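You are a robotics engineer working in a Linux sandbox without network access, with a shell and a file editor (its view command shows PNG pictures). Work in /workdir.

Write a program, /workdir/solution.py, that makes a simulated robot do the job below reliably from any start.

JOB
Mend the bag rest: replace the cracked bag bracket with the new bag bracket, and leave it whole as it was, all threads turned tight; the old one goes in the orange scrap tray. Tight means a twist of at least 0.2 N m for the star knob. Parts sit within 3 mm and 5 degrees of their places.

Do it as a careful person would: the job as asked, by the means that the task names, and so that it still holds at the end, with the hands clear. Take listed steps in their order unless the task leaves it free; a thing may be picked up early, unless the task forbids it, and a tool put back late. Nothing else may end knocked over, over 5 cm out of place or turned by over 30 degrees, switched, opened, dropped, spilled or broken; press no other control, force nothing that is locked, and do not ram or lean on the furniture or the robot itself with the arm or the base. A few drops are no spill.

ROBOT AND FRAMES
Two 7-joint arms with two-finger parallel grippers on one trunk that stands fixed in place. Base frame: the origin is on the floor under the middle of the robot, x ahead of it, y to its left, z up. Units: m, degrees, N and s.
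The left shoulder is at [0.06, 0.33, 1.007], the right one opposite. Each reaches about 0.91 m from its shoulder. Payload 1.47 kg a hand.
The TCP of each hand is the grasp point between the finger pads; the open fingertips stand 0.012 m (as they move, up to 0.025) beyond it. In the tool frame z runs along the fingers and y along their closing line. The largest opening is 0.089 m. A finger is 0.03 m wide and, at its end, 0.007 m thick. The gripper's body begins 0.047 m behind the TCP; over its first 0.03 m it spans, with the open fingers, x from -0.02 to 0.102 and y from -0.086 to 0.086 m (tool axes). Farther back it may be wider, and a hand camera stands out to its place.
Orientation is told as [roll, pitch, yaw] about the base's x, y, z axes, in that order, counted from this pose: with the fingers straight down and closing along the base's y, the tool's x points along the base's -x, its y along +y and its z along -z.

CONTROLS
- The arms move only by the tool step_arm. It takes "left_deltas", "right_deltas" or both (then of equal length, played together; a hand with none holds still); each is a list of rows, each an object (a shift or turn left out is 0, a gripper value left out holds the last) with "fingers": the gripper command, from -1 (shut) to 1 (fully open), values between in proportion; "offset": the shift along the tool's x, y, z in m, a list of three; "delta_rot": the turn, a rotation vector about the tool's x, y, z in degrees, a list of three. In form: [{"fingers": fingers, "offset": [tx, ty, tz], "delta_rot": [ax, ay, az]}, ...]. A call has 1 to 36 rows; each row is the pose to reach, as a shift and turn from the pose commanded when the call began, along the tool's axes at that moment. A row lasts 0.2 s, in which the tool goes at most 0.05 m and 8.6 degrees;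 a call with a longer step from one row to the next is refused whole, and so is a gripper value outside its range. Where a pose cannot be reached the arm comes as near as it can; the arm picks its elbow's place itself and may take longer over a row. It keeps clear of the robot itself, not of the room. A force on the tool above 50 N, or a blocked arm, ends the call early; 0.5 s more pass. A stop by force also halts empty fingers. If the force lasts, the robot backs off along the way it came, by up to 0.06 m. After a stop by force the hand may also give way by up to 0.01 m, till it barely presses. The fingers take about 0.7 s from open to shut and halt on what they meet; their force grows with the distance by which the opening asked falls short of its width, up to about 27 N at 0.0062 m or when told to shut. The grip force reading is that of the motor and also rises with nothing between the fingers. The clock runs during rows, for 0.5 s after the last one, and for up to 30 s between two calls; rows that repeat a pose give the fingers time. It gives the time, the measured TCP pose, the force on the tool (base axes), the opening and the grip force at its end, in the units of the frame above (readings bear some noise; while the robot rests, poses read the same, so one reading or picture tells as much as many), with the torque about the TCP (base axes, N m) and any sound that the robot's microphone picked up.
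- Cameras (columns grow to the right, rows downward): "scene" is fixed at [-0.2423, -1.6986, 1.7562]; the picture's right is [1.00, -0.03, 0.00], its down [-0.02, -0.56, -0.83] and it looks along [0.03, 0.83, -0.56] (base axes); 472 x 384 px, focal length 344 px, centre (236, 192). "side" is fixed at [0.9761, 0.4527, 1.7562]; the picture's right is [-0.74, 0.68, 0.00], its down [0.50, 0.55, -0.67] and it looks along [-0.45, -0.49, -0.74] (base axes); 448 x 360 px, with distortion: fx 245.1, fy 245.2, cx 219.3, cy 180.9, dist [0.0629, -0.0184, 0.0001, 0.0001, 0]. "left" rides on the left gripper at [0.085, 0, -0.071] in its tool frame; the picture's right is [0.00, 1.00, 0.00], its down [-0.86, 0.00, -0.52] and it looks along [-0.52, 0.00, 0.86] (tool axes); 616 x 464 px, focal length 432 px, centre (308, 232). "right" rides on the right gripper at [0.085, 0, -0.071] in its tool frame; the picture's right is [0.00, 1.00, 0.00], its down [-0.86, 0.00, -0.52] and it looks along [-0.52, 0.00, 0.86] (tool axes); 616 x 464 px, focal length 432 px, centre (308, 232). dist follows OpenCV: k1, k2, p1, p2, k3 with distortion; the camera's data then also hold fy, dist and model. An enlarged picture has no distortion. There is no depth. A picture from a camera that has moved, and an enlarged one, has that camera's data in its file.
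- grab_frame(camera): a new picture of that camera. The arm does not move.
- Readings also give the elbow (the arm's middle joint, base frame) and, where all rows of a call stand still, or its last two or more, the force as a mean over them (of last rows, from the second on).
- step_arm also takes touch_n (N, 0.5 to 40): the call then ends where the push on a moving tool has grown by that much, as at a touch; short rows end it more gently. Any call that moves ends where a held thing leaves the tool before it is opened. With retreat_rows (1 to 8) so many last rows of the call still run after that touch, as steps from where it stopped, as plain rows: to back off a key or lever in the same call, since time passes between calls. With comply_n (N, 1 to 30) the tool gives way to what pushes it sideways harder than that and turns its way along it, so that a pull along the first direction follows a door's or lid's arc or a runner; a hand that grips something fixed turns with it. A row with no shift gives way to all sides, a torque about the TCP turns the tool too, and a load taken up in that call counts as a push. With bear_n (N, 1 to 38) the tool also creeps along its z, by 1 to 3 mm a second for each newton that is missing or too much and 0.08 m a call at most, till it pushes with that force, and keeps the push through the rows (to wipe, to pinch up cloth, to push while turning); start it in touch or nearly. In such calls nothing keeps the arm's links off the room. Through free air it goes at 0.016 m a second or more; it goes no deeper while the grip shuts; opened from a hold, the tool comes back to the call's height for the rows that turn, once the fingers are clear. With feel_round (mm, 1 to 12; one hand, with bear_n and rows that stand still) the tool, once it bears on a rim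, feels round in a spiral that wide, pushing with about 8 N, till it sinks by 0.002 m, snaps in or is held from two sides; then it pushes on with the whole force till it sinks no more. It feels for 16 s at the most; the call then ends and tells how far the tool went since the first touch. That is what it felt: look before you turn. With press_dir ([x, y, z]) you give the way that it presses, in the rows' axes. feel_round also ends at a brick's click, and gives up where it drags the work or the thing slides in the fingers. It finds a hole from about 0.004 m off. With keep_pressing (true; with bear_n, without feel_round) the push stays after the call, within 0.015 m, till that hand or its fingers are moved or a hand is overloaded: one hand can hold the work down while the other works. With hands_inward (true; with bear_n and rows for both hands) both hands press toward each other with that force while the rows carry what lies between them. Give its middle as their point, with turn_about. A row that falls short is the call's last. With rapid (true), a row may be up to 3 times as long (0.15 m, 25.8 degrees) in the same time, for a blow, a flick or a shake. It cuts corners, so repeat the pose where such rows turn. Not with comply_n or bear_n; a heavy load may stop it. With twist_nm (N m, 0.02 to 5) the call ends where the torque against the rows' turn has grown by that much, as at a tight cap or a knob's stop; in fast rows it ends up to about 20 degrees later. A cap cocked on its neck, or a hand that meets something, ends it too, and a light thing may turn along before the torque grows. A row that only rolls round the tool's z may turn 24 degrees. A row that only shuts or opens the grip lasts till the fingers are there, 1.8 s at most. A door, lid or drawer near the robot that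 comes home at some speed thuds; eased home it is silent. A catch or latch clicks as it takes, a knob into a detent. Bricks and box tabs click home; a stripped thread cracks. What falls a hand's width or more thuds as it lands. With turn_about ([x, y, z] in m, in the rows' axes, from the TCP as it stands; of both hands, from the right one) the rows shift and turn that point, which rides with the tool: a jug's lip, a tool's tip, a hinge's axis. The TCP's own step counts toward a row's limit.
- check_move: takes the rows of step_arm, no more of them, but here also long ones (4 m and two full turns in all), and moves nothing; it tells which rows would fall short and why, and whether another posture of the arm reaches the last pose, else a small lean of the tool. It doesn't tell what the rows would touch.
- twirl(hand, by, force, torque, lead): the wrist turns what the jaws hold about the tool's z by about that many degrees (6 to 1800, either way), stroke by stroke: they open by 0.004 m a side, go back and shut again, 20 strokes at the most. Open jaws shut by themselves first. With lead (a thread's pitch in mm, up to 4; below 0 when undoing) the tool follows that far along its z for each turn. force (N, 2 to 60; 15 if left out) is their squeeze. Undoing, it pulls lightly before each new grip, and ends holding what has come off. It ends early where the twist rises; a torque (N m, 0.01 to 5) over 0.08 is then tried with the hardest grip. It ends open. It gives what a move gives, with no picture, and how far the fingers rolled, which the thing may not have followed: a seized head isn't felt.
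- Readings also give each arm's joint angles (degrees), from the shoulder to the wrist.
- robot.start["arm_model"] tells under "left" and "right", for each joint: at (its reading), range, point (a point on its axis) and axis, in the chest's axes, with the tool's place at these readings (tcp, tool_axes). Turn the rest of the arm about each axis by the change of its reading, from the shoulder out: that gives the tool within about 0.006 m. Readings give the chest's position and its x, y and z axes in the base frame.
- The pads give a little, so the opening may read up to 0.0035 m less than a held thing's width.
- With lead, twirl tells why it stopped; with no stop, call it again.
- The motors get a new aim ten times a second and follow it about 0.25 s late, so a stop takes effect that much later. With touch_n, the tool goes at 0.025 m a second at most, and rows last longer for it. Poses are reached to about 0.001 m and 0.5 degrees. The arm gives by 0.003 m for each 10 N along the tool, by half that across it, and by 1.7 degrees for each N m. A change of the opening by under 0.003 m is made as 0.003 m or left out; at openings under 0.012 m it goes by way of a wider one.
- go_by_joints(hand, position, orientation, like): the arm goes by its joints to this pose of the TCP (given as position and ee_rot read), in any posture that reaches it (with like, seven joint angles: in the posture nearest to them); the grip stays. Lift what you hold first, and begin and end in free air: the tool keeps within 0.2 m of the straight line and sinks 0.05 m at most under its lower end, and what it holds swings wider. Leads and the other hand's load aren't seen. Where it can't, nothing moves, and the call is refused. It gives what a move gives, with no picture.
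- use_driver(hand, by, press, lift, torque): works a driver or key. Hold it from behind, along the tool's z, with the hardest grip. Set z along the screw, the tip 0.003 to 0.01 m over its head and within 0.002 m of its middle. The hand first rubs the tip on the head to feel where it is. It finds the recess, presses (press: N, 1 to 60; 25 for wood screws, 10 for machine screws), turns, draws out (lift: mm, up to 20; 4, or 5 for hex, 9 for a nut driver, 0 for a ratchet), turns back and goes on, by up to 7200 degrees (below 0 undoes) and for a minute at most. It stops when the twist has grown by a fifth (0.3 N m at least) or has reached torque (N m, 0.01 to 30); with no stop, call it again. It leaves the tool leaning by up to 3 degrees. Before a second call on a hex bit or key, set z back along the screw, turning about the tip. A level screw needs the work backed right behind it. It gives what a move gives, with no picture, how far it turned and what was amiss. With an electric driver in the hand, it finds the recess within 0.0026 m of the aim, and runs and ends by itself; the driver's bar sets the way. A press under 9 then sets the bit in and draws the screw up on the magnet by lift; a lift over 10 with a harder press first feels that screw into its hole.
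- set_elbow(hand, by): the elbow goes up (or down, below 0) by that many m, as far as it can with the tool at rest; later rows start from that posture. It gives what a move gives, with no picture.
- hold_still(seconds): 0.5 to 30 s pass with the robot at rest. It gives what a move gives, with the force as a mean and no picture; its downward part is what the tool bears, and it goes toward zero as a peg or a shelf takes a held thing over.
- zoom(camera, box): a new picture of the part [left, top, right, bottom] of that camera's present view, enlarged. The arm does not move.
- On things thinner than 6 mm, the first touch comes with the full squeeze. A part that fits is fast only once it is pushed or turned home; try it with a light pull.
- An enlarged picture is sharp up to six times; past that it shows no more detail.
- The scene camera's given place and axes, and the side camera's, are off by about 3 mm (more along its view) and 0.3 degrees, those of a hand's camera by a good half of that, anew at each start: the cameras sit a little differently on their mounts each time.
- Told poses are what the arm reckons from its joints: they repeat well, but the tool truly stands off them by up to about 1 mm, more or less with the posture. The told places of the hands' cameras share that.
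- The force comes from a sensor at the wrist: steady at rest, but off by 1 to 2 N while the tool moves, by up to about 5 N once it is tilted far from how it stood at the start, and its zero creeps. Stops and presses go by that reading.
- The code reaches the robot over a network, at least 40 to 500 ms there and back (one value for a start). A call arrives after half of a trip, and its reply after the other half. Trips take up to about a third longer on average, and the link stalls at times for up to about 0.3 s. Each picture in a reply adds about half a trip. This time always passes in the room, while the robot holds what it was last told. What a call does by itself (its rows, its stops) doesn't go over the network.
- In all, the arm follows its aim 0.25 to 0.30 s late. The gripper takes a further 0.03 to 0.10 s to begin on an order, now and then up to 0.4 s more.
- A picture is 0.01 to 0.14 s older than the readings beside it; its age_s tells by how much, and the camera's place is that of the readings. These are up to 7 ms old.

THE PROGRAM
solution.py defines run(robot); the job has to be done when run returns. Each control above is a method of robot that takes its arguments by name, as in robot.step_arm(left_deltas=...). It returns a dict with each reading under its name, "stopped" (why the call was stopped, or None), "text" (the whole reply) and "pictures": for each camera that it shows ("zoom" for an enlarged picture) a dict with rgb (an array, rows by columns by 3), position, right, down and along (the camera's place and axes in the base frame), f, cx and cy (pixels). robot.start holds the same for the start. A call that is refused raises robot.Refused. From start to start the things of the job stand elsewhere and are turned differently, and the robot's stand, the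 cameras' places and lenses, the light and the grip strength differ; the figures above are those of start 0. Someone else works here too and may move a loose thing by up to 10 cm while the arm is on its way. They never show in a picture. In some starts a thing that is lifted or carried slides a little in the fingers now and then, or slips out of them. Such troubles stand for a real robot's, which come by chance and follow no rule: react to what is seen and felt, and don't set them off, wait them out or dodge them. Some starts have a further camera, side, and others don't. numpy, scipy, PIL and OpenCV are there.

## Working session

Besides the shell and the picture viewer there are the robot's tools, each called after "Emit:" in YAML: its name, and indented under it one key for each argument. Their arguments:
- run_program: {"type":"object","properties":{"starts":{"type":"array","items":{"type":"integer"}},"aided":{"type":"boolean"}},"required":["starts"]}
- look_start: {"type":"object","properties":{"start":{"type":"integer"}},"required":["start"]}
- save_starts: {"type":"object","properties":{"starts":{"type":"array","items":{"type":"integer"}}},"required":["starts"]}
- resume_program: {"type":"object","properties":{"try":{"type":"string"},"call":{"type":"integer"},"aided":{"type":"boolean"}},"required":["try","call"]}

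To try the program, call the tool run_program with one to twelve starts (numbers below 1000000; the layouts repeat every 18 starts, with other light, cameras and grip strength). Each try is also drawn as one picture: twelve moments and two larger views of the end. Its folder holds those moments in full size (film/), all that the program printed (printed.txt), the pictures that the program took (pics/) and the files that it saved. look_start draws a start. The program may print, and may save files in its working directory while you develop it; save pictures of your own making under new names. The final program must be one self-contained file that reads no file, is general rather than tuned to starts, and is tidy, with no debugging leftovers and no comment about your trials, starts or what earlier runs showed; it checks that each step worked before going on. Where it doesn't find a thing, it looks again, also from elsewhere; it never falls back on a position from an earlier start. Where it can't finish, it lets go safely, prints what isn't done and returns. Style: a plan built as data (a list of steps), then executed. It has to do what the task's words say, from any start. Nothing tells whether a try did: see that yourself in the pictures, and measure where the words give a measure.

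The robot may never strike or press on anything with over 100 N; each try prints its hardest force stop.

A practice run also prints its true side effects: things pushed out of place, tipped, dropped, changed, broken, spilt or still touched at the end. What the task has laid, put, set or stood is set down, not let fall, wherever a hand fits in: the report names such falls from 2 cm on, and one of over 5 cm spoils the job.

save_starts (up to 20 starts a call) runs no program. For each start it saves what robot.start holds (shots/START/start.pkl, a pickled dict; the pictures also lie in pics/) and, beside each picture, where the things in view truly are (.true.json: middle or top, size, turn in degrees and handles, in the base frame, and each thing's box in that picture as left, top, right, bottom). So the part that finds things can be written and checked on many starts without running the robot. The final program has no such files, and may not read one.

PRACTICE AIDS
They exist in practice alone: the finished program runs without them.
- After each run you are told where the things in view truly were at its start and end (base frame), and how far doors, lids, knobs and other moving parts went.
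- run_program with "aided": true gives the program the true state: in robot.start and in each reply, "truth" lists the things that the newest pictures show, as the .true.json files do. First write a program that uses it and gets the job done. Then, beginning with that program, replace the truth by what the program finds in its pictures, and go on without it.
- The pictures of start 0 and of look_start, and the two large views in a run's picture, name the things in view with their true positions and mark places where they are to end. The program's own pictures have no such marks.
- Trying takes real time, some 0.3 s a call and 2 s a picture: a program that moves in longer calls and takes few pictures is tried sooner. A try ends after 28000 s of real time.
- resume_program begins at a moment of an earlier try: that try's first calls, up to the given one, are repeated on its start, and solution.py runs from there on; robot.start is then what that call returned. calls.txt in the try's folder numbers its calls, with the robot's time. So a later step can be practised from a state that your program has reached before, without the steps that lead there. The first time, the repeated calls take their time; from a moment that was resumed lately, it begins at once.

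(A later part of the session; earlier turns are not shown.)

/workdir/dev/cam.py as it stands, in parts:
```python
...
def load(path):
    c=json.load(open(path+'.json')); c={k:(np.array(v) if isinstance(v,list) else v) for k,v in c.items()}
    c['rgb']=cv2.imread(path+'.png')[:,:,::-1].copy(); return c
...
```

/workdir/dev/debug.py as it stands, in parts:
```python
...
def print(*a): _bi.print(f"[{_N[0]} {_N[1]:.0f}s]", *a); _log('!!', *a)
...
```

Emit:
run_program:
  starts: [6,0,1,17]
  aided: true

```text
start 6: the program ran to its end; ended at 429 s after 176 calls; force stops 0; side effects: bb old was dropped, not set down; picture: runs/013_start6/film.png
truly, at the start (base frame, m): new bag bracket middle [0.572, -0.061, 0.765], turned -110.0 degrees; clamp plate middle [0.68, -0.025, 0.802], turned -90.0 degrees; star knob middle [0.68, 0.009, 0.815], turned -90.0 degrees; star knob middle [0.68, -0.059, 0.815], turned -90.0 degrees; cracked bag bracket middle [0.68, -0.025, 0.807], turned -90.0 degrees; scrap top [0.666, 0.2, 0.744], turned 2.0 degrees; green grinding wheel middle [0.65, 0.335, 0.78], turned -90.0 degrees; orange scrap tray middle [0.666, 0.2, 0.755], turned 2.0 degrees; round wooden prop middle [0.65, 0.335, 0.755], turned -90.0 degrees; reducing bush middle [0.57, 0.425, 0.749], turned -90.0 degrees; brass hand nut middle [0.645, 0.438, 0.748], turned -90.0 degrees
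truly, at the end (base frame, m): new bag bracket middle [0.668, 0.2, 0.769], turned -178.0 degrees; clamp plate middle [0.723, -0.213, 0.744], turned 180.0 degrees; star knob middle [0.624, -0.172, 0.749], turned -173.0 degrees; star knob middle [0.603, 0.097, 0.749], turned -162.0 degrees; cracked bag bracket middle [0.531, 0.407, 0.765], turned 31.0 degrees; scrap top [0.666, 0.2, 0.744], turned 2.0 degrees; green plug middle [0.547, -0.404, 0.746], turned 0.0 degrees; reducing bush middle [0.554, 0.464, 0.749], turned -118.0 degrees; green grinding wheel middle [0.65, 0.333, 0.78], turned -90.0 degrees; yellow plug middle [0.597, -0.41, 0.746], turned 180.0 degrees; paper blotter middle [0.585, 0.511, 0.758], turned -90.0 degrees; red plug middle [0.635, -0.389, 0.746], turned 0.0 degrees; round wooden prop middle [0.65, 0.335, 0.755], turned -90.0 degrees; brass hand nut middle [0.645, 0.438, 0.748], turned -90.0 degrees; blue plug middle [0.679, -0.384, 0.746], turned 0.0 degrees; blotter rest middle [0.585, 0.556, 0.751], turned -90.0 degrees
[134 334s] Trouble (lay the cracked bracket in the scrap tray): the scrap tray is not to be seen standing on the bench
[135 336s] Trouble (let go safely): this grip does not bring the cracked bracket to the bench
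[136 338s] Trouble (let go safely): this grip does not bring the cracked bracket to the bench
[137 339s] Trouble (let go safely): this grip does not bring the cracked bracket to the bench
[138 340s] Trouble (let go safely): this grip does not bring the cracked bracket to the bench
[139 346s] Trouble (lay the cracked bracket in the scrap tray): the cracked bracket left the fingers
[165 406s] Trouble (lay the cracked bracket in the scrap tray): the left hand did not arrive (out of reach)
[166 407s] Trouble (let go safely): this grip does not bring the cracked bracket to the bench
[167 408s] Trouble (let go safely): this grip does not bring the cracked bracket to the bench
[168 409s] Trouble (let go safely): this grip does not bring the cracked bracket to the bench
[169 410s] Trouble (let go safely): this grip does not bring the cracked bracket to the bench
[170 414s] Trouble (lay the cracked bracket in the scrap tray): the cracked bracket left the fingers
[174 420s] Not done: lay the cracked bracket in the scrap tray; fit the new bracket; put the clamp plate back; screw the first knob tight; screw the second knob tight
[176 429s] cpu 17

start 0: the program ran to its end; ended at 409 s after 192 calls; force stops 0; side effects: none; picture: runs/013_start0/film.png
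truly, at the start (base frame, m): new bag bracket middle [0.675, -0.178, 0.765], turned 13.0 degrees; clamp plate middle [0.68, 0.025, 0.802], turned -90.0 degrees; star knob middle [0.68, 0.059, 0.815], turned -90.0 degrees; star knob middle [0.68, -0.009, 0.815], turned -90.0 degrees; cracked bag bracket middle [0.68, 0.025, 0.807], turned -90.0 degrees; scrap top [0.676, 0.224, 0.744], turned 3.0 degrees; orange scrap tray middle [0.676, 0.224, 0.755], turned 3.0 degrees; green grinding wheel middle [0.65, 0.385, 0.78], turned -90.0 degrees; round wooden prop middle [0.65, 0.385, 0.755], turned -90.0 degrees; green plug middle [0.547, -0.354, 0.746], turned 0.0 degrees; reducing bush middle [0.57, 0.475, 0.749], turned -90.0 degrees; yellow plug middle [0.597, -0.36, 0.746], turned 180.0 degrees; red plug middle [0.635, -0.339, 0.746], turned 0.0 degrees; brass hand nut middle [0.645, 0.488, 0.748], turned -90.0 degrees; blue plug middle [0.679, -0.334, 0.746], turned 0.0 degrees
truly, at the end (base frame, m): new bag bracket middle [0.771, -0.006, 0.758], turned 87.0 degrees; clamp plate middle [0.593, -0.114, 0.744], turned 180.0 degrees; star knob middle [0.583, -0.044, 0.749], turned -177.0 degrees; star knob middle [0.583, 0.026, 0.749], turned -164.0 degrees; cracked bag bracket middle [0.677, 0.223, 0.769], turned 3.0 degrees; scrap top [0.676, 0.224, 0.744], turned 3.0 degrees; green plug middle [0.547, -0.354, 0.746], turned 0.0 degrees; yellow plug middle [0.597, -0.36, 0.746], turned 180.0 degrees; green grinding wheel middle [0.65, 0.385, 0.78], turned -90.0 degrees; reducing bush middle [0.57, 0.475, 0.749], turned -90.0 degrees; red plug middle [0.635, -0.339, 0.746], turned 0.0 degrees; round wooden prop middle [0.65, 0.385, 0.755], turned -90.0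 degrees; paper blotter middle [0.585, 0.56, 0.758], turned -90.0 degrees; brass hand nut middle [0.645, 0.488, 0.748], turned -90.0 degrees; blue plug middle [0.679, -0.334, 0.746], turned 0.0 degrees; orange scrap tray middle [0.676, 0.224, 0.755], turned 3.0 degrees
[143 329s] Trouble (fit the new bracket): the right hand did not arrive (out of reach)
[151 339s] Trouble (let go safely): something is in the way of the new bracket
[153 341s] Trouble (let go safely): this grip does not bring the new bracket to the bench
[155 344s] Trouble (let go safely): this grip does not bring the new bracket to the bench
[157 346s] Trouble (let go safely): this grip does not bring the new bracket to the bench
[158 348s] Trouble (fit the new bracket): the new bracket left the fingers
[178 385s] Trouble (fit the new bracket): the right hand did not arrive (out of reach)
[180 387s] Trouble (let go safely): this grip does not bring the new bracket to the bench
[182 389s] Trouble (let go safely): this grip does not bring the new bracket to the bench
[184 391s] Trouble (let go safely): this grip does not bring the new bracket to the bench
[186 394s] Trouble (let go safely): this grip does not bring the new bracket to the bench
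[187 398s] Trouble (fit the new bracket): the new bracket left the fingers
[191 403s] Not done: fit the new bracket; put the clamp plate back; screw the first knob tight; screw the second knob tight
[192 409s] cpu 15

start 1: the program ran to its end; ended at 170 s after 69 calls; force stops 0; side effects: none; picture: runs/013_start1/film.png
truly, at the start (base frame, m): new bag bracket middle [0.705, -0.345, 0.765], turned 168.0 degrees; clamp plate middle [0.73, -0.125, 0.802], turned -90.0 degrees; star knob middle [0.73, -0.091, 0.815], turned -90.0 degrees; star knob middle [0.73, -0.159, 0.815], turned -90.0 degrees; cracked bag bracket middle [0.73, -0.125, 0.807], turned -90.0 degrees; scrap top [0.71, 0.066, 0.744], turned -8.0 degrees; green plug middle [0.597, -0.504, 0.746], turned 0.0 degrees; yellow plug middle [0.646, -0.511, 0.746], turned 180.0 degrees; red plug middle [0.685, -0.489, 0.746], turned 0.0 degrees; blue plug middle [0.729, -0.484, 0.746], turned 0.0 degrees
truly, at the end (base frame, m): new bag bracket middle [0.705, -0.345, 0.765], turned 168.0 degrees; clamp plate middle [0.73, -0.125, 0.802], turned -90.0 degrees; star knob middle [0.73, -0.091, 0.815], turned -90.0 degrees; star knob middle [0.632, -0.122, 0.749], turned -156.0 degrees; cracked bag bracket middle [0.73, -0.125, 0.807], turned -90.0 degrees; scrap top [0.71, 0.066, 0.744], turned -8.0 degrees; reducing bush middle [0.62, 0.325, 0.749], turned -90.0 degrees; paper blotter middle [0.635, 0.41, 0.758], turned -90.0 degrees; green plug middle [0.597, -0.504, 0.746], turned 0.0 degrees; blotter rest middle [0.635, 0.455, 0.751], turned -90.0 degrees; green grinding wheel middle [0.7, 0.235, 0.78], turned -90.0 degrees; brass hand nut middle [0.695, 0.338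, 0.748], turned -90.0 degrees; yellow plug middle [0.646, -0.511, 0.746], turned 180.0 degrees; round wooden prop middle [0.7, 0.235, 0.755], turned -90.0 degrees; red plug middle [0.685, -0.489, 0.746], turned 0.0 degrees
[48 133s] Trouble (unscrew the second knob): the right hand did not arrive (out of reach)
[52 139s] Trouble (let go safely): the right hand did not arrive (out of reach)
[55 143s] Trouble (unscrew the second knob): the right hand did not arrive (out of reach)
[58 147s] Trouble (unscrew the second knob): the right hand did not arrive (out of reach)
[62 153s] Trouble (let go safely): the right hand did not arrive (out of reach)
[65 157s] Trouble (unscrew the second knob): the right hand did not arrive (out of reach)
[67 159s] Not done: unscrew the second knob; lift off the clamp plate; lay the cracked bracket in the scrap tray; fit the new bracket; put the clamp plate back; screw the first knob tight; screw the second knob tight
[69 170s] cpu 9

start 17: the program ran to its end; ended at 517 s after 231 calls; force stops 0; side effects: none; picture: runs/013_start17/film.png
truly, at the start (base frame, m): new bag bracket middle [0.795, -0.087, 0.765], turned 92.0 degrees; clamp plate middle [0.68, -0.025, 0.802], turned -90.0 degrees; star knob middle [0.68, 0.009, 0.815], turned -90.0 degrees; star knob middle [0.68, -0.059, 0.815], turned -90.0 degrees; cracked bag bracket middle [0.68, -0.025, 0.807], turned -90.0 degrees; scrap top [0.684, 0.187, 0.744], turned 4.0 degrees; green plug middle [0.547, -0.404, 0.746], turned 0.0 degrees; yellow plug middle [0.597, -0.41, 0.746], turned 180.0 degrees; red plug middle [0.635, -0.389, 0.746], turned 0.0 degrees
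truly, at the end (base frame, m): new bag bracket middle [0.643, -0.253, 0.765], turned 0.0 degrees; clamp plate middle [0.633, -0.193, 0.744], turned 180.0 degrees; star knob middle [0.582, -0.092, 0.749], turned -141.0 degrees; star knob middle [0.583, -0.022, 0.749], turned -148.0 degrees; cracked bag bracket middle [0.684, 0.187, 0.769], turned 5.0 degrees; scrap top [0.684, 0.187, 0.744], turned 4.0 degrees; green plug middle [0.547, -0.404, 0.746], turned 0.0 degrees; reducing bush middle [0.57, 0.425, 0.749], turned -90.0 degrees; green grinding wheel middle [0.65, 0.335, 0.78], turned -90.0 degrees; yellow plug middle [0.597, -0.41, 0.746], turned 180.0 degrees; paper blotter middle [0.585, 0.51, 0.758], turned -90.0 degrees; red plug middle [0.635, -0.389, 0.746], turned 0.0 degrees; round wooden prop middle [0.65, 0.335, 0.755], turned -90.0 degrees; brass hand nut middle [0.645, 0.438, 0.748], turned -90.0 degrees; blotter rest middle [0.585, 0.555, 0.751], turned -90.0 degrees; paper blotter middle [0.585, 0.6, 0.758], turned -90.0 degrees
[160 385s] Trouble (fit the new bracket): the new bracket does not go onto the studs in this grip
[183 423s] Trouble (fit the new bracket): the right hand did not arrive (out of reach)
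[203 460s] Trouble (fit the new bracket): the right hand did not arrive (out of reach)
[220 493s] Trouble (fit the new bracket): the right hand did not arrive (out of reach)
[230 510s] Not done: fit the new bracket; put the clamp plate back; screw the first knob tight; screw the second knob tight
[231 516s] cpu 16
```

```bash
cd /workdir; sed -n 1,125p runs/013_start1/debug.txt | cut -c1-230 | grep -v truth | awk 'NR<32 || NR>42' | sed 's/, / /g'
```

```text
[0 0s] == find the rest the tray and the new bracket
[1 3s]      . l step 11  [0.5449 0.0825 1.1099] [0.0 0.0 -0.1] F [-0.3 0.0 0.0] Tz 0.0 w 0.0888 j7 -153.7  
[2 3s]    search 3427 3.0s ['(0.9770,0.2209,0.7421 y8.7 t0.0) m0.33 s1.00' '(0.9166,0.2848,0.7421 y93.2 t0.0) m0.35 s0.57' '(0.9334,0.2811,0.7421 y84.3 t0.0) m0.32 s0.58']
[2 3s]  < sight new bracket _ -> None
[2 3s]    search 91 0.4s ['(0.7063,0.0693,0.7421 y172.5 t0.0) m0.64 s1.00' '(0.7063,0.0693,0.7421 y172.5 t0.0) m0.64 s1.00' '(0.7063,0.0692,0.7421 y172.5 t0.0) m0.64 s1.00']
[2 3s]  < sight scrap tray _ -> (0.7063,0.0693,0.7421 y172.5 t0.0)
[3 10s]      . r step 9  [0.5448 -0.2574 1.1106] [0.0 -0.1 -0.1] F [-0.3 -0.8 -0.1] Tz 0.0 w 0.0888 j7 -151.4  
[4 10s]    search 3753 2.7s ['(0.7052,-0.3433,0.7421 y167.9 t0.0) m0.61 s1.00' '(0.7052,-0.3433,0.7421 y167.9 t0.0) m0.61 s1.00' '(0.7051,-0.3433,0.7421 y167.9 t0.0) m0.61 s1.00']
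[4 10s]  < sight new bracket _ -> (0.7052,-0.3433,0.7421 y167.9 t0.0)
[4 10s]  < map_bench -> None
[4 10s] == measure the rest
[5 17s]      . l step 17  [0.4194 0.3496 1.0503] [0.0 0.0 33.3] F [-0.1 0.0 -0.2] Tz 0.0 w 0.0888 j7 -143.6  
[6 22s]      . r step 17  [0.7247 -0.1223 0.8891] [-0.2 -0.2 -27.6] F [0.5 -0.3 -0.4] Tz 0.01 w 0.0888 j7 -117.9  
[7 22s]    fit KNOB (0.7296,-0.1577,0.8081 y0.0 t0.0) m0.83 s1.00 d [-0.2  0.2  0. ] [0. 0. 0.]
[7 22s]    fit KNOB (0.7295,-0.0915,0.8081 y0.0 t0.0) m0.82 s1.00 d [-0.1  0.2  0. ] [0. 0. 0.]
[8 24s]      . r step 4  [0.7248 -0.1228 0.8892] [-0.1 -0.1 -117.9] F [0.2 -0.6 -0.3] Tz -0.01 w 0.0888 j7 -28.0  
[9 24s]    fit KNOB (0.7305,-0.1583,0.8081 y0.0 t0.0) m0.82 s1.00 d [-0.1  0.2  0. ] [0. 0. 0.]
[9 24s]    fit KNOB (0.7303,-0.0922,0.8081 y0.0 t0.0) m0.83 s1.00 d [0.2 0.4 0. ] [0. 0. 0.]
[10 26s]      . r step 4  [0.724 -0.1223 0.8895] [0.1 0.0 152.3] F [0.5 -0.6 0.0] Tz -0.01 w 0.0888 j7 62.1  
[11 26s]    fit KNOB (0.7298,-0.0936,0.8081 y0.0 t0.0) m0.84 s1.00 d [ 0.2 -0.2  0. ] [0. 0. 0.]
[11 26s]    fit KNOB (0.7298,-0.1597,0.8081 y0.0 t0.0) m0.83 s1.00 d [ 0.  -0.2  0. ] [0. 0. 0.]
[12 28s]      . r step 4  [0.725 -0.1227 0.8894] [0.0 -0.1 62.1] F [0.2 -0.6 -0.2] Tz -0.01 w 0.0888 j7 152.2  
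[13 28s]    fit KNOB (0.7286,-0.0921,0.8081 y0.0 t0.0) m0.82 s1.00 d [ 0.  -0.4  0. ] [0. 0. 0.]
[13 28s]    fit KNOB (0.7287,-0.1582,0.8081 y0.0 t0.0) m0.82 s1.00 d [-0.1 -0.2  0. ] [0. 0. 0.]
[13 28s]  < calibrate right _ 0.0050 -> None
[13 28s]      rest (0.7297,-0.1255,0.7391 y90.1 t0.0) cam [-0.79 -1.16 -1.52  0.02 -0.02  0.  ] 8
[14 32s]      . r step 6  [0.7297 -0.159 0.8629] [0.0 0.0 59.3] F [0.4 -0.4 -0.1] Tz 0.0 w 0.0 j7 154.4  
[15 35s]      . r step 17 {'touch_n': 3} [0.73 -0.1597 0.8484] [0.0 0.0 59.3] F [-0.1 -0.2 0.4] Tz -0.01 w 0.0 j7 154.8 STOP stopped in row 12 (right hand): the force on the tool changed by as much as was asked; the commande
[16 36s]      . r step 1  [0.7288 -0.1596 0.8629] [0.0 0.0 59.3] F [-0.1 0.0 0.1] Tz -0.01 w 0.0 j7 154.6  
[16 36s]  < knob_excess first knob -> -0.0005
[16 36s]  < calibrate right _ 0.0003 -> None
[21 50s]      . r step 15  [0.7303 -0.1595 0.8351] [-0.1 0.3 36.8] F [0.2 -0.5 0.1] Tz -0.02 w 0.036 j7 175.6  
[22 54s]      . r step 14  [0.7309 -0.16 0.8366] [0.0 0.0 -12.6] F [1.9 -1.5 0.0] Tz -0.03 w 0.0257 j7 -130.6  
[23 58s]      . r step 15  [0.7288 -0.159 0.836] [0.2 0.0 37.0] F [-0.4 -0.4 0.1] Tz -0.02 w 0.0355 j7 175.8  
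[24 62s]      . r step 14  [0.7296 -0.1597 0.838] [-0.1 -0.2 -12.9] F [3.2 -2.0 0.3] Tz -0.03 w 0.0257 j7 -129.9  
[25 67s]      . r step 15  [0.7287 -0.159 0.8376] [0.0 0.0 37.0] F [0.3 -0.8 0.2] Tz 0.0 w 0.0355 j7 175.6  
[26 71s]      . r step 14  [0.7293 -0.1599 0.8384] [0.0 -0.1 -12.6] F [1.7 -1.8 1.2] Tz 0.0 w 0.0247 j7 -130.2  
[27 75s]      . r step 15  [0.7291 -0.1579 0.8381] [0.0 0.1 36.8] F [-0.2 -0.4 -0.7] Tz 0.0 w 0.036 j7 176.0  
[28 79s]      . r step 14  [0.7305 -0.16 0.8392] [0.0 0.0 -13.2] F [3.2 -2.4 0.0] Tz 0.01 w 0.0257 j7 -129.9  
[29 83s]      . r step 15  [0.7285 -0.1577 0.839] [-0.1 0.2 37.2] F [0.0 -0.2 -0.2] Tz -0.01 w 0.0355 j7 175.8  
[30 87s]      . r step 14  [0.7303 -0.16 0.8404] [-0.1 -0.4 -12.8] F [5.1 -2.0 1.1] Tz -0.03 w 0.0257 j7 -129.9  
[31 88s]      . r step 4 {'touch_n': 5} [0.7303 -0.16 0.8404] [-0.2 -0.5 -12.8] F [3.2 -1.1 0.3] Tz 0.0 w 0.0257 j7 -129.8 STOP stopped in row 4 (right hand): the force on the tool changed by as much as was asked; the comman
[32 90s]      . r step 1  [0.7304 -0.1599 0.8404] [-0.3 -0.1 -12.7] F [4.7 -2.0 -0.5] Tz 0.02 w 0.0257 j7 -130.4  
[32 90s]  < comes_free right -> False
[33 94s]      . r step 15  [0.7286 -0.158 0.8406] [0.1 0.1 37.2] F [0.6 0.2 0.0] Tz 0.0 w 0.0355 j7 175.4  
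[34 98s]      . r step 14  [0.7302 -0.1598 0.8417] [0.0 -0.1 -13.2] F [4.4 -3.0 -0.5] Tz -0.02 w 0.0247 j7 -129.8  
[35 100s]      . r step 4 {'touch_n': 5} [0.7302 -0.1598 0.8417] [-0.1 -0.1 -12.8] F [0.6 -1.2 0.3] Tz 0.0 w 0.0247 j7 -130.3 STOP stopped in row 4 (right hand): the force on the tool changed by as much as was asked; the com
[36 101s]      . r step 1  [0.7302 -0.1598 0.8417] [-0.1 -0.1 -13.3] F [0.5 -0.8 0.1] Tz 0.01 w 0.0247 j7 -129.9  
[36 101s]  < comes_free right -> False
[37 105s]      . r step 15  [0.7296 -0.1599 0.8405] [0.0 0.0 37.1] F [0.3 -0.5 0.2] Tz 0.0 w 0.036 j7 175.4  
[38 109s]      . r step 14  [0.7301 -0.1599 0.8419] [-0.1 -0.2 -12.6] F [1.0 -1.6 0.2] Tz 0.0 w 0.0257 j7 -130.4  
[39 111s]      . r step 4 {'touch_n': 5} [0.7298 -0.1593 0.8468] [-0.1 -0.2 -12.8] F [0.4 -0.3 -0.4] Tz 0.0 w 0.0257 j7 -130.2  
[39 111s]  < comes_free right -> True
[40 112s]      . r step 2 {'touch_n': 12} [0.7299 -0.1594 0.8559] [-0.1 -0.2 -12.8] F [-0.2 0.1 -0.4] Tz 0.0 w 0.0257 j7 -130.5  
[40 112s]  < unscrew first knob -> None
[41 115s]      . r step 10  [0.6313 -0.1232 0.7886] [-0.1 0.2 -29.8] F [0.5 -0.3 0.4] Tz -0.01 w 0.0257 j7 -94.8  
[41 115s]  < carry right bench -> (0.6322,-0.1230,0.7386 y-30.0 t0.0)
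[42 118s]      . r step 14 {'touch_n': 3} [0.6322 -0.1225 0.7698] [0.1 0.0 -29.9] F [0.4 -0.1 0.6] Tz 0.01 w 0.0257 j7 -94.4 STOP stopped in row 13 (right hand): the force on the tool changed by as much as was asked; the com
[43 120s]      . r hold 0 {'seconds': 0.5} [0.6323 -0.1226 0.7698] [0.1 0.0 -30.0] F [0.5 -0.4 0.3] Tz 0.0 w 0.0257 j7 -94.4  
[43 120s]  < lower right (0.6322,-0.1230,0.7386 y-30.0 t0.0) -> 0.0008
[44 121s]      . r step 1  [0.6323 -0.1226 0.7698] [0.1 0.0 -30.0] F [0.5 -0.4 0.1] Tz 0.01 w 0.0355 j7 -94.4  
[45 122s]      . r step 4  [0.6318 -0.1237 0.8346] [0.1 0.0 -30.0] F [0.3 -0.4 -0.1] Tz -0.01 w 0.0355 j7 -95.5  
[46 122s]    fit KNOB (0.6321,-0.1224,0.7386 y0.0 t0.0) m0.80 s1.00 d [ 0. -0.  0.] [0. 0. 0.]
[46 122s]  < sight first knob _ -> (0.6321,-0.1224,0.7386 y0.0 t0.0)
[46 122s]  < set_down right -> None
[46 122s] == unscrew the second knob
[47 129s]      . r step 25  [0.6882 -0.1041 0.8628] [-0.1 0.0 164.8] F [0.6 0.0 0.0] Tz -0.01 w 0.0456 j7 58.1  
[48 133s]      . r step 19  [0.7216 -0.0957 0.8633] [-0.2 -0.2 62.7] F [-0.1 0.2 -0.1] Tz 0.0 w 0.0456 j7 156.8  right hand out of reach approached as far as the arm can: row 15 (row 15: joint 1 at its end (1 is at the shou
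[48 133s] !! Trouble (unscrew the second knob): the right hand did not arrive (out of reach)
[48 133s] == let go safely
[49 134s]      . r hold 0 {'seconds': 0.5} [0.7214 -0.0953 0.8632] [-0.2 -0.2 62.8] F [0.2 0.0 0.2] Tz -0.01 w 0.0456 j7 156.7  
[50 136s]      . r hold 0 {'seconds': 0.5} [0.7214 -0.0953 0.8632] [-0.2 -0.2 62.8] F [0.1 -0.1 0.0] Tz 0.0 w 0.0456 j7 156.7  
[51 137s]      . r step 1  [0.7214 -0.0953 0.8632] [-0.2 -0.2 62.8] F [0.2 -0.1 0.0] Tz 0.0 w 0.0557 j7 156.7  
[52 139s]      . r step 9 {'touch_n': 10} [0.7204 -0.096 0.8773] [-0.2 -0.2 62.8] F [0.3 -0.3 0.1] Tz -0.01 w 0.0557 j7 156.3  right hand out of reach approached as far as the arm can: row 4 (row 4: joint 1 at its end (1 is
[52 139s] !! Trouble (let go safely): the right hand did not arrive (out of reach)
[52 139s] == let go safely
[53 140s]      . r hold 0 {'seconds': 0.5} [0.7205 -0.0962 0.877] [-0.2 -0.2 62.8] F [0.2 -0.1 -0.1] Tz 0.0 w 0.0557 j7 156.3  
[54 141s]      . r hold 0 {'seconds': 0.5} [0.7205 -0.0962 0.877] [-0.2 -0.2 62.8] F [0.4 -0.2 -0.2] Tz -0.01 w 0.0557 j7 156.3  
[54 141s]  < recover -> None
[54 141s] == unscrew the second knob
[55 143s]      . r step 7  [0.7231 -0.0962 0.8703] [-0.3 -0.6 54.6] F [0.0 -0.2 0.0] Tz 0.0 w 0.0456 j7 164.6  right hand out of reach approached as far as the arm can: row 4 (row 4: joint 1 at its end (1 is at the shoulder
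[55 143s] !! Trouble (unscrew the second knob): the right hand did not arrive (out of reach)
[55 143s] == let go safely
[56 144s]      . r hold 0 {'seconds': 0.5} [0.7231 -0.0961 0.8704] [-0.4 -0.6 54.7] F [0.3 -0.2 -0.3] Tz 0.0 w 0.0456 j7 164.6  
[57 146s]      . r hold 0 {'seconds': 0.5} [0.7231 -0.0961 0.8704] [-0.3 -0.6 54.7] F [0.2 -0.5 -0.2] Tz 0.0 w 0.0456 j7 164.6  
[57 146s]  < recover -> None
[57 146s] == unscrew the second knob
[58 147s]      . r step 6  [0.7229 -0.0958 0.8683] [-0.3 -0.6 52.5] F [0.4 -0.3 -0.3] Tz 0.01 w 0.0456 j7 166.9  right hand out of reach approached as far as the arm can: row 3 (row 3: joint 1 at its end (1 is at the should
[58 147s] !! Trouble (unscrew the second knob): the right hand did not arrive (out of reach)
[58 147s] == let go safely
[59 148s]      . r hold 0 {'seconds': 0.5} [0.7229 -0.0958 0.8685] [-0.4 -0.6 52.5] F [0.1 0.0 -0.1] Tz 0.0 w 0.0456 j7 166.9  
[60 150s]      . r hold 0 {'seconds': 0.5} [0.7229 -0.0958 0.8685] [-0.4 -0.6 52.5] F [0.1 -0.3 -0.1] Tz 0.0 w 0.0456 j7 166.9  
[61 151s]      . r step 1  [0.7229 -0.0958 0.8685] [-0.4 -0.6 52.5] F [0.1 -0.1 0.0] Tz 0.01 w 0.0557 j7 166.9  
[62 153s]      . r step 9 {'touch_n': 10} [0.7221 -0.0968 0.8817] [-0.4 -0.6 52.5] F [0.4 -0.2 -0.3] Tz 0.0 w 0.0557 j7 166.5  right hand out of reach approached as far as the arm can: row 4 (row 4: joint 1 at its end (1 is
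[62 153s] !! Trouble (let go safely): the right hand did not arrive (out of reach)
[62 153s] == let go safely
[63 154s]      . r hold 0 {'seconds': 0.5} [0.722 -0.0967 0.8819] [-0.4 -0.6 52.5] F [0.2 -0.2 0.0] Tz 0.0 w 0.0557 j7 166.5  
[64 155s]      . r hold 0 {'seconds': 0.5} [0.722 -0.0967 0.8819] [-0.4 -0.6 52.5] F [0.3 -0.2 -0.2] Tz -0.01 w 0.0557 j7 166.5  
[64 155s]  < recover -> None
[64 155s] == unscrew the second knob
[65 157s]      . r step 6  [0.7227 -0.0968 0.8773] [-0.4 -0.7 50.3] F [-0.1 -0.1 0.1] Tz 0.01 w 0.0456 j7 168.9  right hand out of reach approached as far as the arm can: row 3 (row 3: joint 1 at its end (1 is at the should
[65 157s] !! Trouble (unscrew the second knob): the right hand did not arrive (out of reach)
[65 157s] == let go safely
[66 158s]      . r hold 0 {'seconds': 0.5} [0.7224 -0.0963 0.8776] [-0.4 -0.7 50.3] F [0.0 -0.4 0.0] Tz 0.0 w 0.0456 j7 168.9  
[67 159s]      . r hold 0 {'seconds': 0.5} [0.7224 -0.0963 0.8776] [-0.4 -0.7 50.3] F [-0.2 -0.3 0.0] Tz 0.0 w 0.0456 j7 168.9  
[67 159s]  < recover -> None
[67 159s] !! Not done: unscrew the second knob; lift off the clamp plate; lay the cracked bracket in the scrap tray; fit the new bracket; put the clamp plate back; screw the first knob tight; screw the second knob tight
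```

```bash
cd /workdir; python - <<'E'
import pickle,numpy as np
d=pickle.load(open('shots/1/start.pkl','rb'))
for h in('right','left'):
    m=d['arm_model'][h]
    print(h,{k:v for k,v in m.items() if k!='joints'} if isinstance(m,dict) else '')
    for j in (m['joints'] if isinstance(m,dict) else m): print('  ',j)
E
for s in 6 0 17; do echo == $s; grep -n "out of reach,\|short" runs/013_start$s/debug.txt | cut -c1-330 | sed 's/, / /g; s/F \[.*j7/j7/; s/out of reach approached as far as the arm can//' | head -5; done; head -3 runs/013_start1/calls.txt; sed -n 46,49p runs/013_start1/calls.txt | cut -c1-400
```

```text
right {'at': [91.71, -36.28, -63.75, 119.1, -32.65, 80.51, -140.8], 'range': [[-175.0, 175.0], [-116.0, 118.0], [-175.0, 175.0], [-3.0, 181.0], [-175.0, 175.0], [-95.0, 178.0], [-175.0, 175.0]], 'point': [[0.06, -0.33, 0.0], [0.06, -0.33, 0.0], [0.0652, -0.5033, 0.2362], [0.1117, -0.4832, 0.2499], [0.4084, -0.2956, 0.2584], [0.4084, -0.2956, 0.2584], [0.4676, -0.2477, 0.1615]], 'axis': [[0.0, 0.0, 1.0], [-0.9996, -0.0299, 0.0], [0.0177, -0.5915, 0.8061], [-0.4637, 0.7094, 0.5307], [0.7654, 0.6225, -0.1634], [-0.6312, 0.7756, -0.0018], [0.0023, -0.0005, -1.0]], 'slides': [False, False, False, False, False, False, False], 'tcp': [0.4679, -0.2477, 0.0117], 'tool_axes': [[-1.0, 0.001, -0.0023], [0.001, 1.0, -0.0005], [0.0023, -0.0005, -1.0]]}
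== 6
289:[165 406s]      . l step 4  [0.6763 0.2003 0.8016] [-0.1 -21.4 -178.2] j7 11.1  left hand : row 3 (row 3: the arm is stretched; short by 0.013 m and 7.0 degrees)
== 0
227:[143 329s]      . r step 16  [0.6801 0.012 0.8709] [0.1 10.1 -94.6] j7 -35.2  right hand : row 14 (row 14: joint 1 at its end (1 is at the shoulder); short by 0.014 m and 5.0 degrees)
289:[178 385s]      . r step 18  [0.6828 0.0092 0.87] [-0.2 10.0 -97.3] j7 -33.0  right hand : row 16 (row 16: joint 1 at its end (1 is at the shoulder); short by 0.017 m and 7.0 degrees)
== 17
224:[142 349s]      . r step 1  [0.7878 -0.0835 0.8296] [8.8 19.7 -84.6] j7 -66.4  right hand : row 1 (row 1: joint 1 at its end (1 is at the shoulder); short by 0.004 m and 1.0 degrees)
228:[146 356s]      . r step 1  [0.7883 -0.0853 0.7777] [8.8 19.7 -84.6] j7 -67.3  right hand : row 1 (row 1: joint 1 at its end (1 is at the shoulder); short by 0.003 m and 1.0 degrees)
290:[183 423s]      . r step 18  [0.6778 -0.035 0.8683] [0.0 -0.2 -95.5] j7 -34.8  right hand : row 16 (row 16: joint 1 at its end (1 is at the shoulder); short by 0.013 m and 5.0 degrees)
327:[203 460s]      . r step 23  [0.6778 -0.0332 0.8688] [-0.2 0.7 -94.1] j7 -36.5  right hand : row 21 (row 21: joint 1 at its end (1 is at the shoulder); short by 0.011 m and 4.0 degrees)
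360:[220 493s]      . r step 24  [0.6776 -0.035 0.8687] [0.1 -0.3 -94.6] j7 -35.9  right hand : row 22 (row 22: joint 1 at its end (1 is at the shoulder); short by 0.012 m and 4.0 degrees)
1 2.9 s step_arm
2 3.2 s grab_frame
3 9.6 s step_arm
46 122.7 s grab_frame
47 129.1 s step_arm
48 133.2 s step_arm
49 134.5 s hold_stillTraceback (most recent call last):
  File "<stdin>", line 6, in <module>
KeyError: 'joints'
```

```bash
cd /workdir; sed -n '/== lay the cracked/,$p' runs/013_start6/debug.txt | cut -c1-200 | sed 's/, / /g; s/STOP stopped in row/STOP/; s/(left hand): the force on the tool changed.*//' | grep -v truth | head -42; echo; sed -n '/== fit the new/,$p' runs/013_start17/debug.txt | cut -c1-300 | sed 's/, / /g; s/STOP stopped in row/STOP/; s/(right hand): the force on the tool changed.*//' | head -42
```

```text
[111 272s] == lay the cracked bracket in the scrap tray
[111 272s]  < choose_grip cracked bracket tray -> (left (0.6798,-0.0245,0.7810 y-89.9 t0.0) (0.0000,0.0000,0.0315 y180.0 t170.0) 0)
[112 279s]      . r step 26  [0.4192 -0.3512 1.0496] [0.2 -0.1 -33.2] F [0.1 0.0 0.2] Tz 0.0 w 0.034 j7 -128.9  
[113 285s]      . l step 25  [0.601 0.1003 0.9443] [-0.2 -7.0 -161.7] F [-0.1 0.1 0.0] Tz 0.01 w 0.056 j7 25.0  
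[114 288s]      . l step 12  [0.68 -0.0098 0.8989] [0.0 -10.0 -89.8] F [0.2 0.1 -0.2] Tz 0.01 w 0.056 j7 100.4  
[115 290s]      . l step 2  [0.6798 -0.0244 0.8644] [0.0 -9.9 -89.8] F [0.2 0.4 0.1] Tz 0.01 w 0.056 j7 101.0  
[116 293s]      . l step 13 {'touch_n': 4} [0.6797 -0.0249 0.8126] [0.0 -10.0 -89.8] F [-0.2 0.6 -0.3] Tz 0.01 w 0.056 j7 98.5  
[117 295s]      . l step 1  [0.6798 -0.0247 0.813] [0.1 -10.0 -89.8] F [0.0 0.6 -0.5] Tz 0.0 w 0.036 j7 98.5  
[118 297s]      . l step 9 {'touch_n': 12} [0.6805 -0.0242 0.8577] [0.1 -10.0 -89.8] F [0.1 0.3 -1.1] Tz 0.01 w 0.036 j7 100.4  
[118 297s]  < pick_up cracked bracket tray -> left
[119 302s]      . l step 17  [0.6651 0.2003 0.8155] [0.3 -10.1 -178.3] F [-0.1 1.0 -1.6] Tz 0.03 w 0.036 j7 -3.3  
[119 302s]  < carry left tray -> (0.6659,0.2007,0.7430 y-178.2 t0.0)
[120 302s]    fit BRACKET (0.6649,0.1997,0.7839 y-178.4 t0.2) m0.67 s0.52 d [0.4 0.4 0.5] [ 0.   0.2 -0. ]
[120 302s]    fit BRACKET (0.6649,0.1997,0.7840 y-178.3 t0.2) m0.67 s0.52 d [0.4 0.4 0.5] [ 0.   0.2 -0. ]
[120 302s]  < check_grip left -> True
[121 302s]    fit TRAY (0.6659,0.2007,0.7390 y1.8 t0.0) m0.00 s0.00 d [-0.  0.  0.] [ 0.  0. -0.]
[122 309s]      . l step 28  [0.6161 0.2014 0.9588] [-0.2 0.0 17.0] F [-0.2 0.3 -1.3] Tz 0.01 w 0.036 j7 -154.4  
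[123 309s]    fit TRAY (0.6659,0.2007,0.7390 y1.8 t0.0) m0.00 s0.00 d [-0.  0.  0.] [ 0.  0. -0.]
[123 309s]    search 8 0.2s ['(0.6808,0.1622,0.7390 y10.0 t0.0) m0.00 s0.00' '(0.7288,0.1626,0.7390 y19.4 t0.0) m0.00 s0.00' '(0.7776,0.1795,0.7390 y9.6 t0.0) m0.00 s0.00']
[123 309s]  < sight scrap tray _ -> None
[124 316s]      . l step 26  [0.6862 0.2 0.9593] [-0.3 -0.2 168.1] F [-0.2 0.0 -1.5] Tz 0.01 w 0.036 j7 -12.5  
[125 316s]    fit TRAY (0.6659,0.2007,0.7390 y1.8 t0.0) m0.00 s0.00 d [-0.  0.  0.] [ 0.  0. -0.]
[125 316s]    search 2 0.1s ['(0.5807,0.1634,0.7390 y-0.4 t0.0) m0.00 s0.00']
[125 316s]  < sight scrap tray _ -> None
[126 322s]      . l step 26  [0.5445 0.2065 1.1096] [-0.2 -0.4 0.2] F [0.2 0.2 -1.5] Tz 0.01 w 0.036 j7 -166.9  
[127 323s]      . l step 2  [0.5449 0.205 1.1102] [-0.1 0.3 0.3] F [-0.3 -0.1 -1.6] Tz 0.02 w 0.036 j7 -166.9  
[128 323s]    fit TRAY (0.6659,0.2007,0.7390 y1.8 t0.0) m0.00 s0.00 d [-0.  0.  0.] [ 0.  0. -0.]
[128 323s]    search 1 0.1s ['(0.6962,0.0369,0.7390 y40.2 t0.0) m0.04 s0.27']
[128 323s]  < sight scrap tray _ -> None
[129 326s]      . l step 9  [0.6204 0.2756 1.0699] [0.1 -0.1 -0.5] F [-0.4 -0.2 -1.2] Tz 0.01 w 0.036 j7 -175.5  
[130 326s]    fit TRAY (0.6659,0.2007,0.7390 y1.8 t0.0) m0.00 s0.00 d [-0.  0.  0.] [ 0.  0. -0.]
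[130 326s]    search 34 0.3s ['(0.5645,0.1582,0.7390 y-0.0 t0.0) m0.00 s0.00' '(0.6145,0.1582,0.7390 y-0.0 t0.0) m0.00 s0.00' '(0.6645,0.1582,0.7390 y-0.0 t0.0) m0.00 s0.00']
[130 326s]  < sight scrap tray _ -> None
[131 330s]      . l step 12  [0.4604 0.2056 1.1297] [-0.2 0.1 0.0] F [0.4 0.3 -1.3] Tz 0.0 w 0.036 j7 -163.2  
[132 330s]    fit TRAY (0.6659,0.2007,0.7390 y1.8 t0.0) m0.00 s0.00 d [-0.  0.  0.] [ 0.  0. -0.]
[132 330s]    search 0 0.0s []
[132 330s]  < sight scrap tray _ -> None
[133 334s]      . l step 13  [0.5493 0.396 1.1111] [0.1 0.0 12.9] F [0.2 0.3 -1.0] Tz 0.02 w 0.036 j7 -175.2  
[134 334s]    fit TRAY (0.6659,0.2009,0.7390 y1.7 t0.0) m0.82 s0.34 d [-0.   0.2  0. ] [ 0.   0.  -0.1]
[134 334s]    search 92 0.4s ['(0.6659,0.2009,0.7390 y1.7 t0.0) m0.82 s0.34' '(0.6659,0.2009,0.7390 y1.6 t0.0) m0.82 s0.34' '(0.6659,0.2009,0.7390 y1.7 t0.0) m0.82 s0.34']
[134 334s]  < sight scrap tray _ -> None
[134 334s] !! Trouble (lay the cracked bracket in the scrap tray): the scrap tray is not to be seen standing on the bench

[136 332s] == fit the new bracket
[136 332s]  < choose_grip new bracket studs -> (right (0.7952,-0.0858,0.7403 y-88.3 t0.0) (0.0000,-0.0046,0.0371 y-177.1 t158.5) 8)
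[137 338s]      . l step 26  [0.4201 0.3493 1.0502] [0.2 0.1 33.2] F [0.5 0.4 0.3] Tz 0.0 w 0.0463 j7 -126.6  
[138 344s]      . r step 23  [0.7804 -0.1169 0.8594] [8.7 19.7 -85.5] F [-0.4 -0.6 -0.4] Tz 0.0 w 0.0559 j7 -71.3  
[139 344s]    truth new(0.795,-0.087,0.740 y92 t0) plate(0.633,-0.193,0.740 y180 t0) knob(0.582,-0.092,0.740 y-141 t0) knob(0.583,-0.022,0.740 y-148 t0) old(0.684,0.187,0.744 y5 t0) tray(0.684,0.187,0.740 y4 t0)
[139 344s]    fit BRACKET (0.7937,-0.0844,0.7403 y92.1 t0.0) m0.52 s0.82 d [1.4 1.4 0. ] [0.  0.  0.4]
[139 344s]    search 745 1.0s ['(0.7937,-0.0850,0.7403 y92.2 t0.0) m0.52 s0.82' '(0.7915,-0.0172,0.7403 y91.5 t0.0) m0.48 s0.54' '(0.7968,-0.1515,0.7403 y93.0 t0.0) m0.40 s0.78']
[139 344s]  < sight new bracket _ -> (0.7937,-0.0850,0.7403 y92.2 t0.0)
[140 347s]      . r step 2  [0.7886 -0.0869 0.8291] [8.4 20.1 -84.9] F [-1.0 -1.6 0.2] Tz -0.03 w 0.0559 j7 -67.3  
[141 348s]      . r step 1  [0.7878 -0.0835 0.8298] [8.8 19.7 -84.6] F [-1.0 -0.9 0.0] Tz -0.02 w 0.0559 j7 -66.4  
[142 349s]      . r step 1  [0.7878 -0.0835 0.8296] [8.8 19.7 -84.6] F [-0.9 -0.8 -0.1] Tz -0.02 w 0.0559 j7 -66.4  right hand out of reach approached as far as the arm can: row 1 (row 1: joint 1 at its end (1 is at the shoulder); short by 0.004 m and 1.0 degrees)
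[143 350s]      . r step 1  [0.7885 -0.0857 0.8298] [8.8 19.7 -85.1] F [-0.8 -1.0 -0.1] Tz -0.01 w 0.0559 j7 -65.9  
[144 354s]      . r step 14 {'touch_n': 4} [0.7884 -0.0855 0.7776] [8.4 20.1 -85.2] F [-0.9 -0.9 0.0] Tz -0.01 w 0.0559 j7 -67.1  
[145 355s]      . r step 1  [0.7883 -0.0853 0.7777] [8.8 19.7 -84.6] F [-0.7 -1.0 0.1] Tz 0.0 w 0.0559 j7 -67.3  
[146 356s]      . r step 1  [0.7883 -0.0853 0.7777] [8.8 19.7 -84.6] F [-0.8 -0.8 0.1] Tz -0.01 w 0.0559 j7 -67.3  right hand out of reach approached as far as the arm can: row 1 (row 1: joint 1 at its end (1 is at the shoulder); short by 0.003 m and 1.0 degrees)
[147 357s]      . r step 1  [0.7885 -0.0849 0.7767] [8.8 19.7 -84.6] F [-0.7 -1.0 0.0] Tz -0.01 w 0.0559 j7 -67.3  
[148 358s]      . r step 1  [0.7888 -0.0853 0.7771] [8.5 20.0 -84.7] F [-1.0 -1.3 1.2] Tz -0.02 w 0.0365 j7 -68.0  
[149 360s]      . r step 3 {'touch_n': 12} [0.7881 -0.0852 0.7922] [8.4 20.1 -84.7] F [-0.7 -1.0 -1.1] Tz -0.01 w 0.0365 j7 -67.5  
[149 360s]  < pick_up new bracket studs -> right
[150 363s]      . r step 10  [0.6822 -0.0221 0.8655] [0.0 19.9 -90.1] F [-0.9 -0.8 -0.9] Tz -0.03 w 0.0365 j7 -41.5  
[150 363s]  < carry right studs -> (0.6796,-0.0233,0.7823 y-90.0 t0.0)
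[151 363s]    truth new(0.685,-0.024,0.827 y89 t9) plate(0.633,-0.193,0.740 y180 t0) knob(0.582,-0.092,0.740 y-141 t0) knob(0.583,-0.022,0.740 y-148 t0) old(0.684,0.187,0.744 y5 t0) tray(0.684,0.187,0.740 y4 t0)
[151 363s]    fit BRACKET (0.6818,-0.0225,0.8235 y-90.4 t0.9) m0.53 s0.46 d [ 0.3 -0.3 -4.9] [ 0.  -0.6 -0.1]
[151 363s]    fit BRACKET (0.6818,-0.0225,0.8234 y-90.4 t0.9) m0.53 s0.46 d [ 0.3 -0.4 -5. ] [ 0.  -0.6 -0.1]
[151 363s]  < check_grip right -> True
[152 366s]      . r step 1  [0.6787 -0.0238 0.8643] [-0.2 20.8 -89.6] F [-0.8 -0.8 -0.9] Tz -0.03 w 0.0365 j7 -41.8  
[153 366s]      . r step 1  [0.6803 -0.0235 0.8659] [-0.2 20.8 -90.2] F [-0.8 -1.0 -0.9] Tz -0.02 w 0.0365 j7 -41.4  
[154 368s]      . r step 1  [0.6801 -0.0234 0.8654] [0.3 20.4 -89.4] F [-0.8 -0.7 -0.8] Tz -0.03 w 0.0365 j7 -41.9  
[155 371s]      . r step 25 {'touch_n': 3} [0.6796 -0.0236 0.8421] [0.2 21.1 -89.4] F [-1.0 -0.4 0.0] Tz 0.0 w 0.0365 j7 -42.0 STOP 14 
[156 372s]      . r hold 0 {'seconds': 0.5} [0.6796 -0.0236 0.8421] [0.2 21.2 -89.4] F [-1.4 -0.8 -0.5] Tz 0.0 w 0.0365 j7 -42.0  
[156 372s]  < lower right (0.6796,-0.0233,0.7823 y-90.0 t0.0) -> 0.0178
[157 380s]      . r step 2 {'bear_n': 6 'feel_round': 3} [0.6789 -0.0242 0.8212] [1.0 20.3 -88.7] F [-0.6 -0.3 0.9] Tz -0.01 w 0.0365 j7 -42.2 STOP 2 (right hand): it sank and bears again or is held from two sides; the commanded pose is now t the right tool went since the firs
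[158 382s]      . r hold 0 {'seconds': 0.5} [0.6789 -0.0242 0.8212] [1.0 20.3 -88.7] F [-0.7 -0.6 0.3] Tz 0.0 w 0.0365 j7 -42.2  
[159 385s]      . r step 13 {'touch_n': 15} [0.6788 -0.0238 0.8692] [0.9 20.3 -88.7] F [-0.7 -0.7 -1.3] Tz -0.03 w 0.0365 j7 -42.1  
[160 385s]    truth new(0.682,-0.025,0.832 y90 t6) plate(0.633,-0.193,0.740 y180 t0) knob(0.582,-0.092,0.740 y-141 t0) knob(0.583,-0.022,0.740 y-148 t0) old(0.684,0.187,0.744 y5 t0) tray(0.684,0.187,0.740 y4 t0)
[160 385s]    fit BRACKET (0.6796,-0.0236,0.8279 y-90.0 t1.2) m0.48 s0.46 d [-0.2  0.5  0.7] [ 0.  -0.3 -0.7]
[160 385s]    fit BRACKET (0.6793,-0.0249,0.8264 y-89.8 t1.2) m0.42 s0.48 d [ 1.1  0.2 -0.8] [ 0.   1.3 -0.6]
[160 385s]  < check_grip right -> False
[160 385s] !! Trouble (fit the new bracket): the new bracket does not go onto the studs in this grip
[160 385s] == let go safely
[161 387s]      . r hold 0 {'seconds': 0.5} [0.6789 -0.0239 0.869] [0.9 20.3 -88.8] F [-0.8 -0.6 -1.3] Tz -0.04 w 0.0365 j7 -42.1  
[162 388s]      . r hold 0 {'seconds': 0.5} [0.6789 -0.0239 0.869] [0.9 20.3 -88.8] F [-1.0 -0.6 -1.3] Tz -0.05 w 0.0365 j7 -42.1  
```

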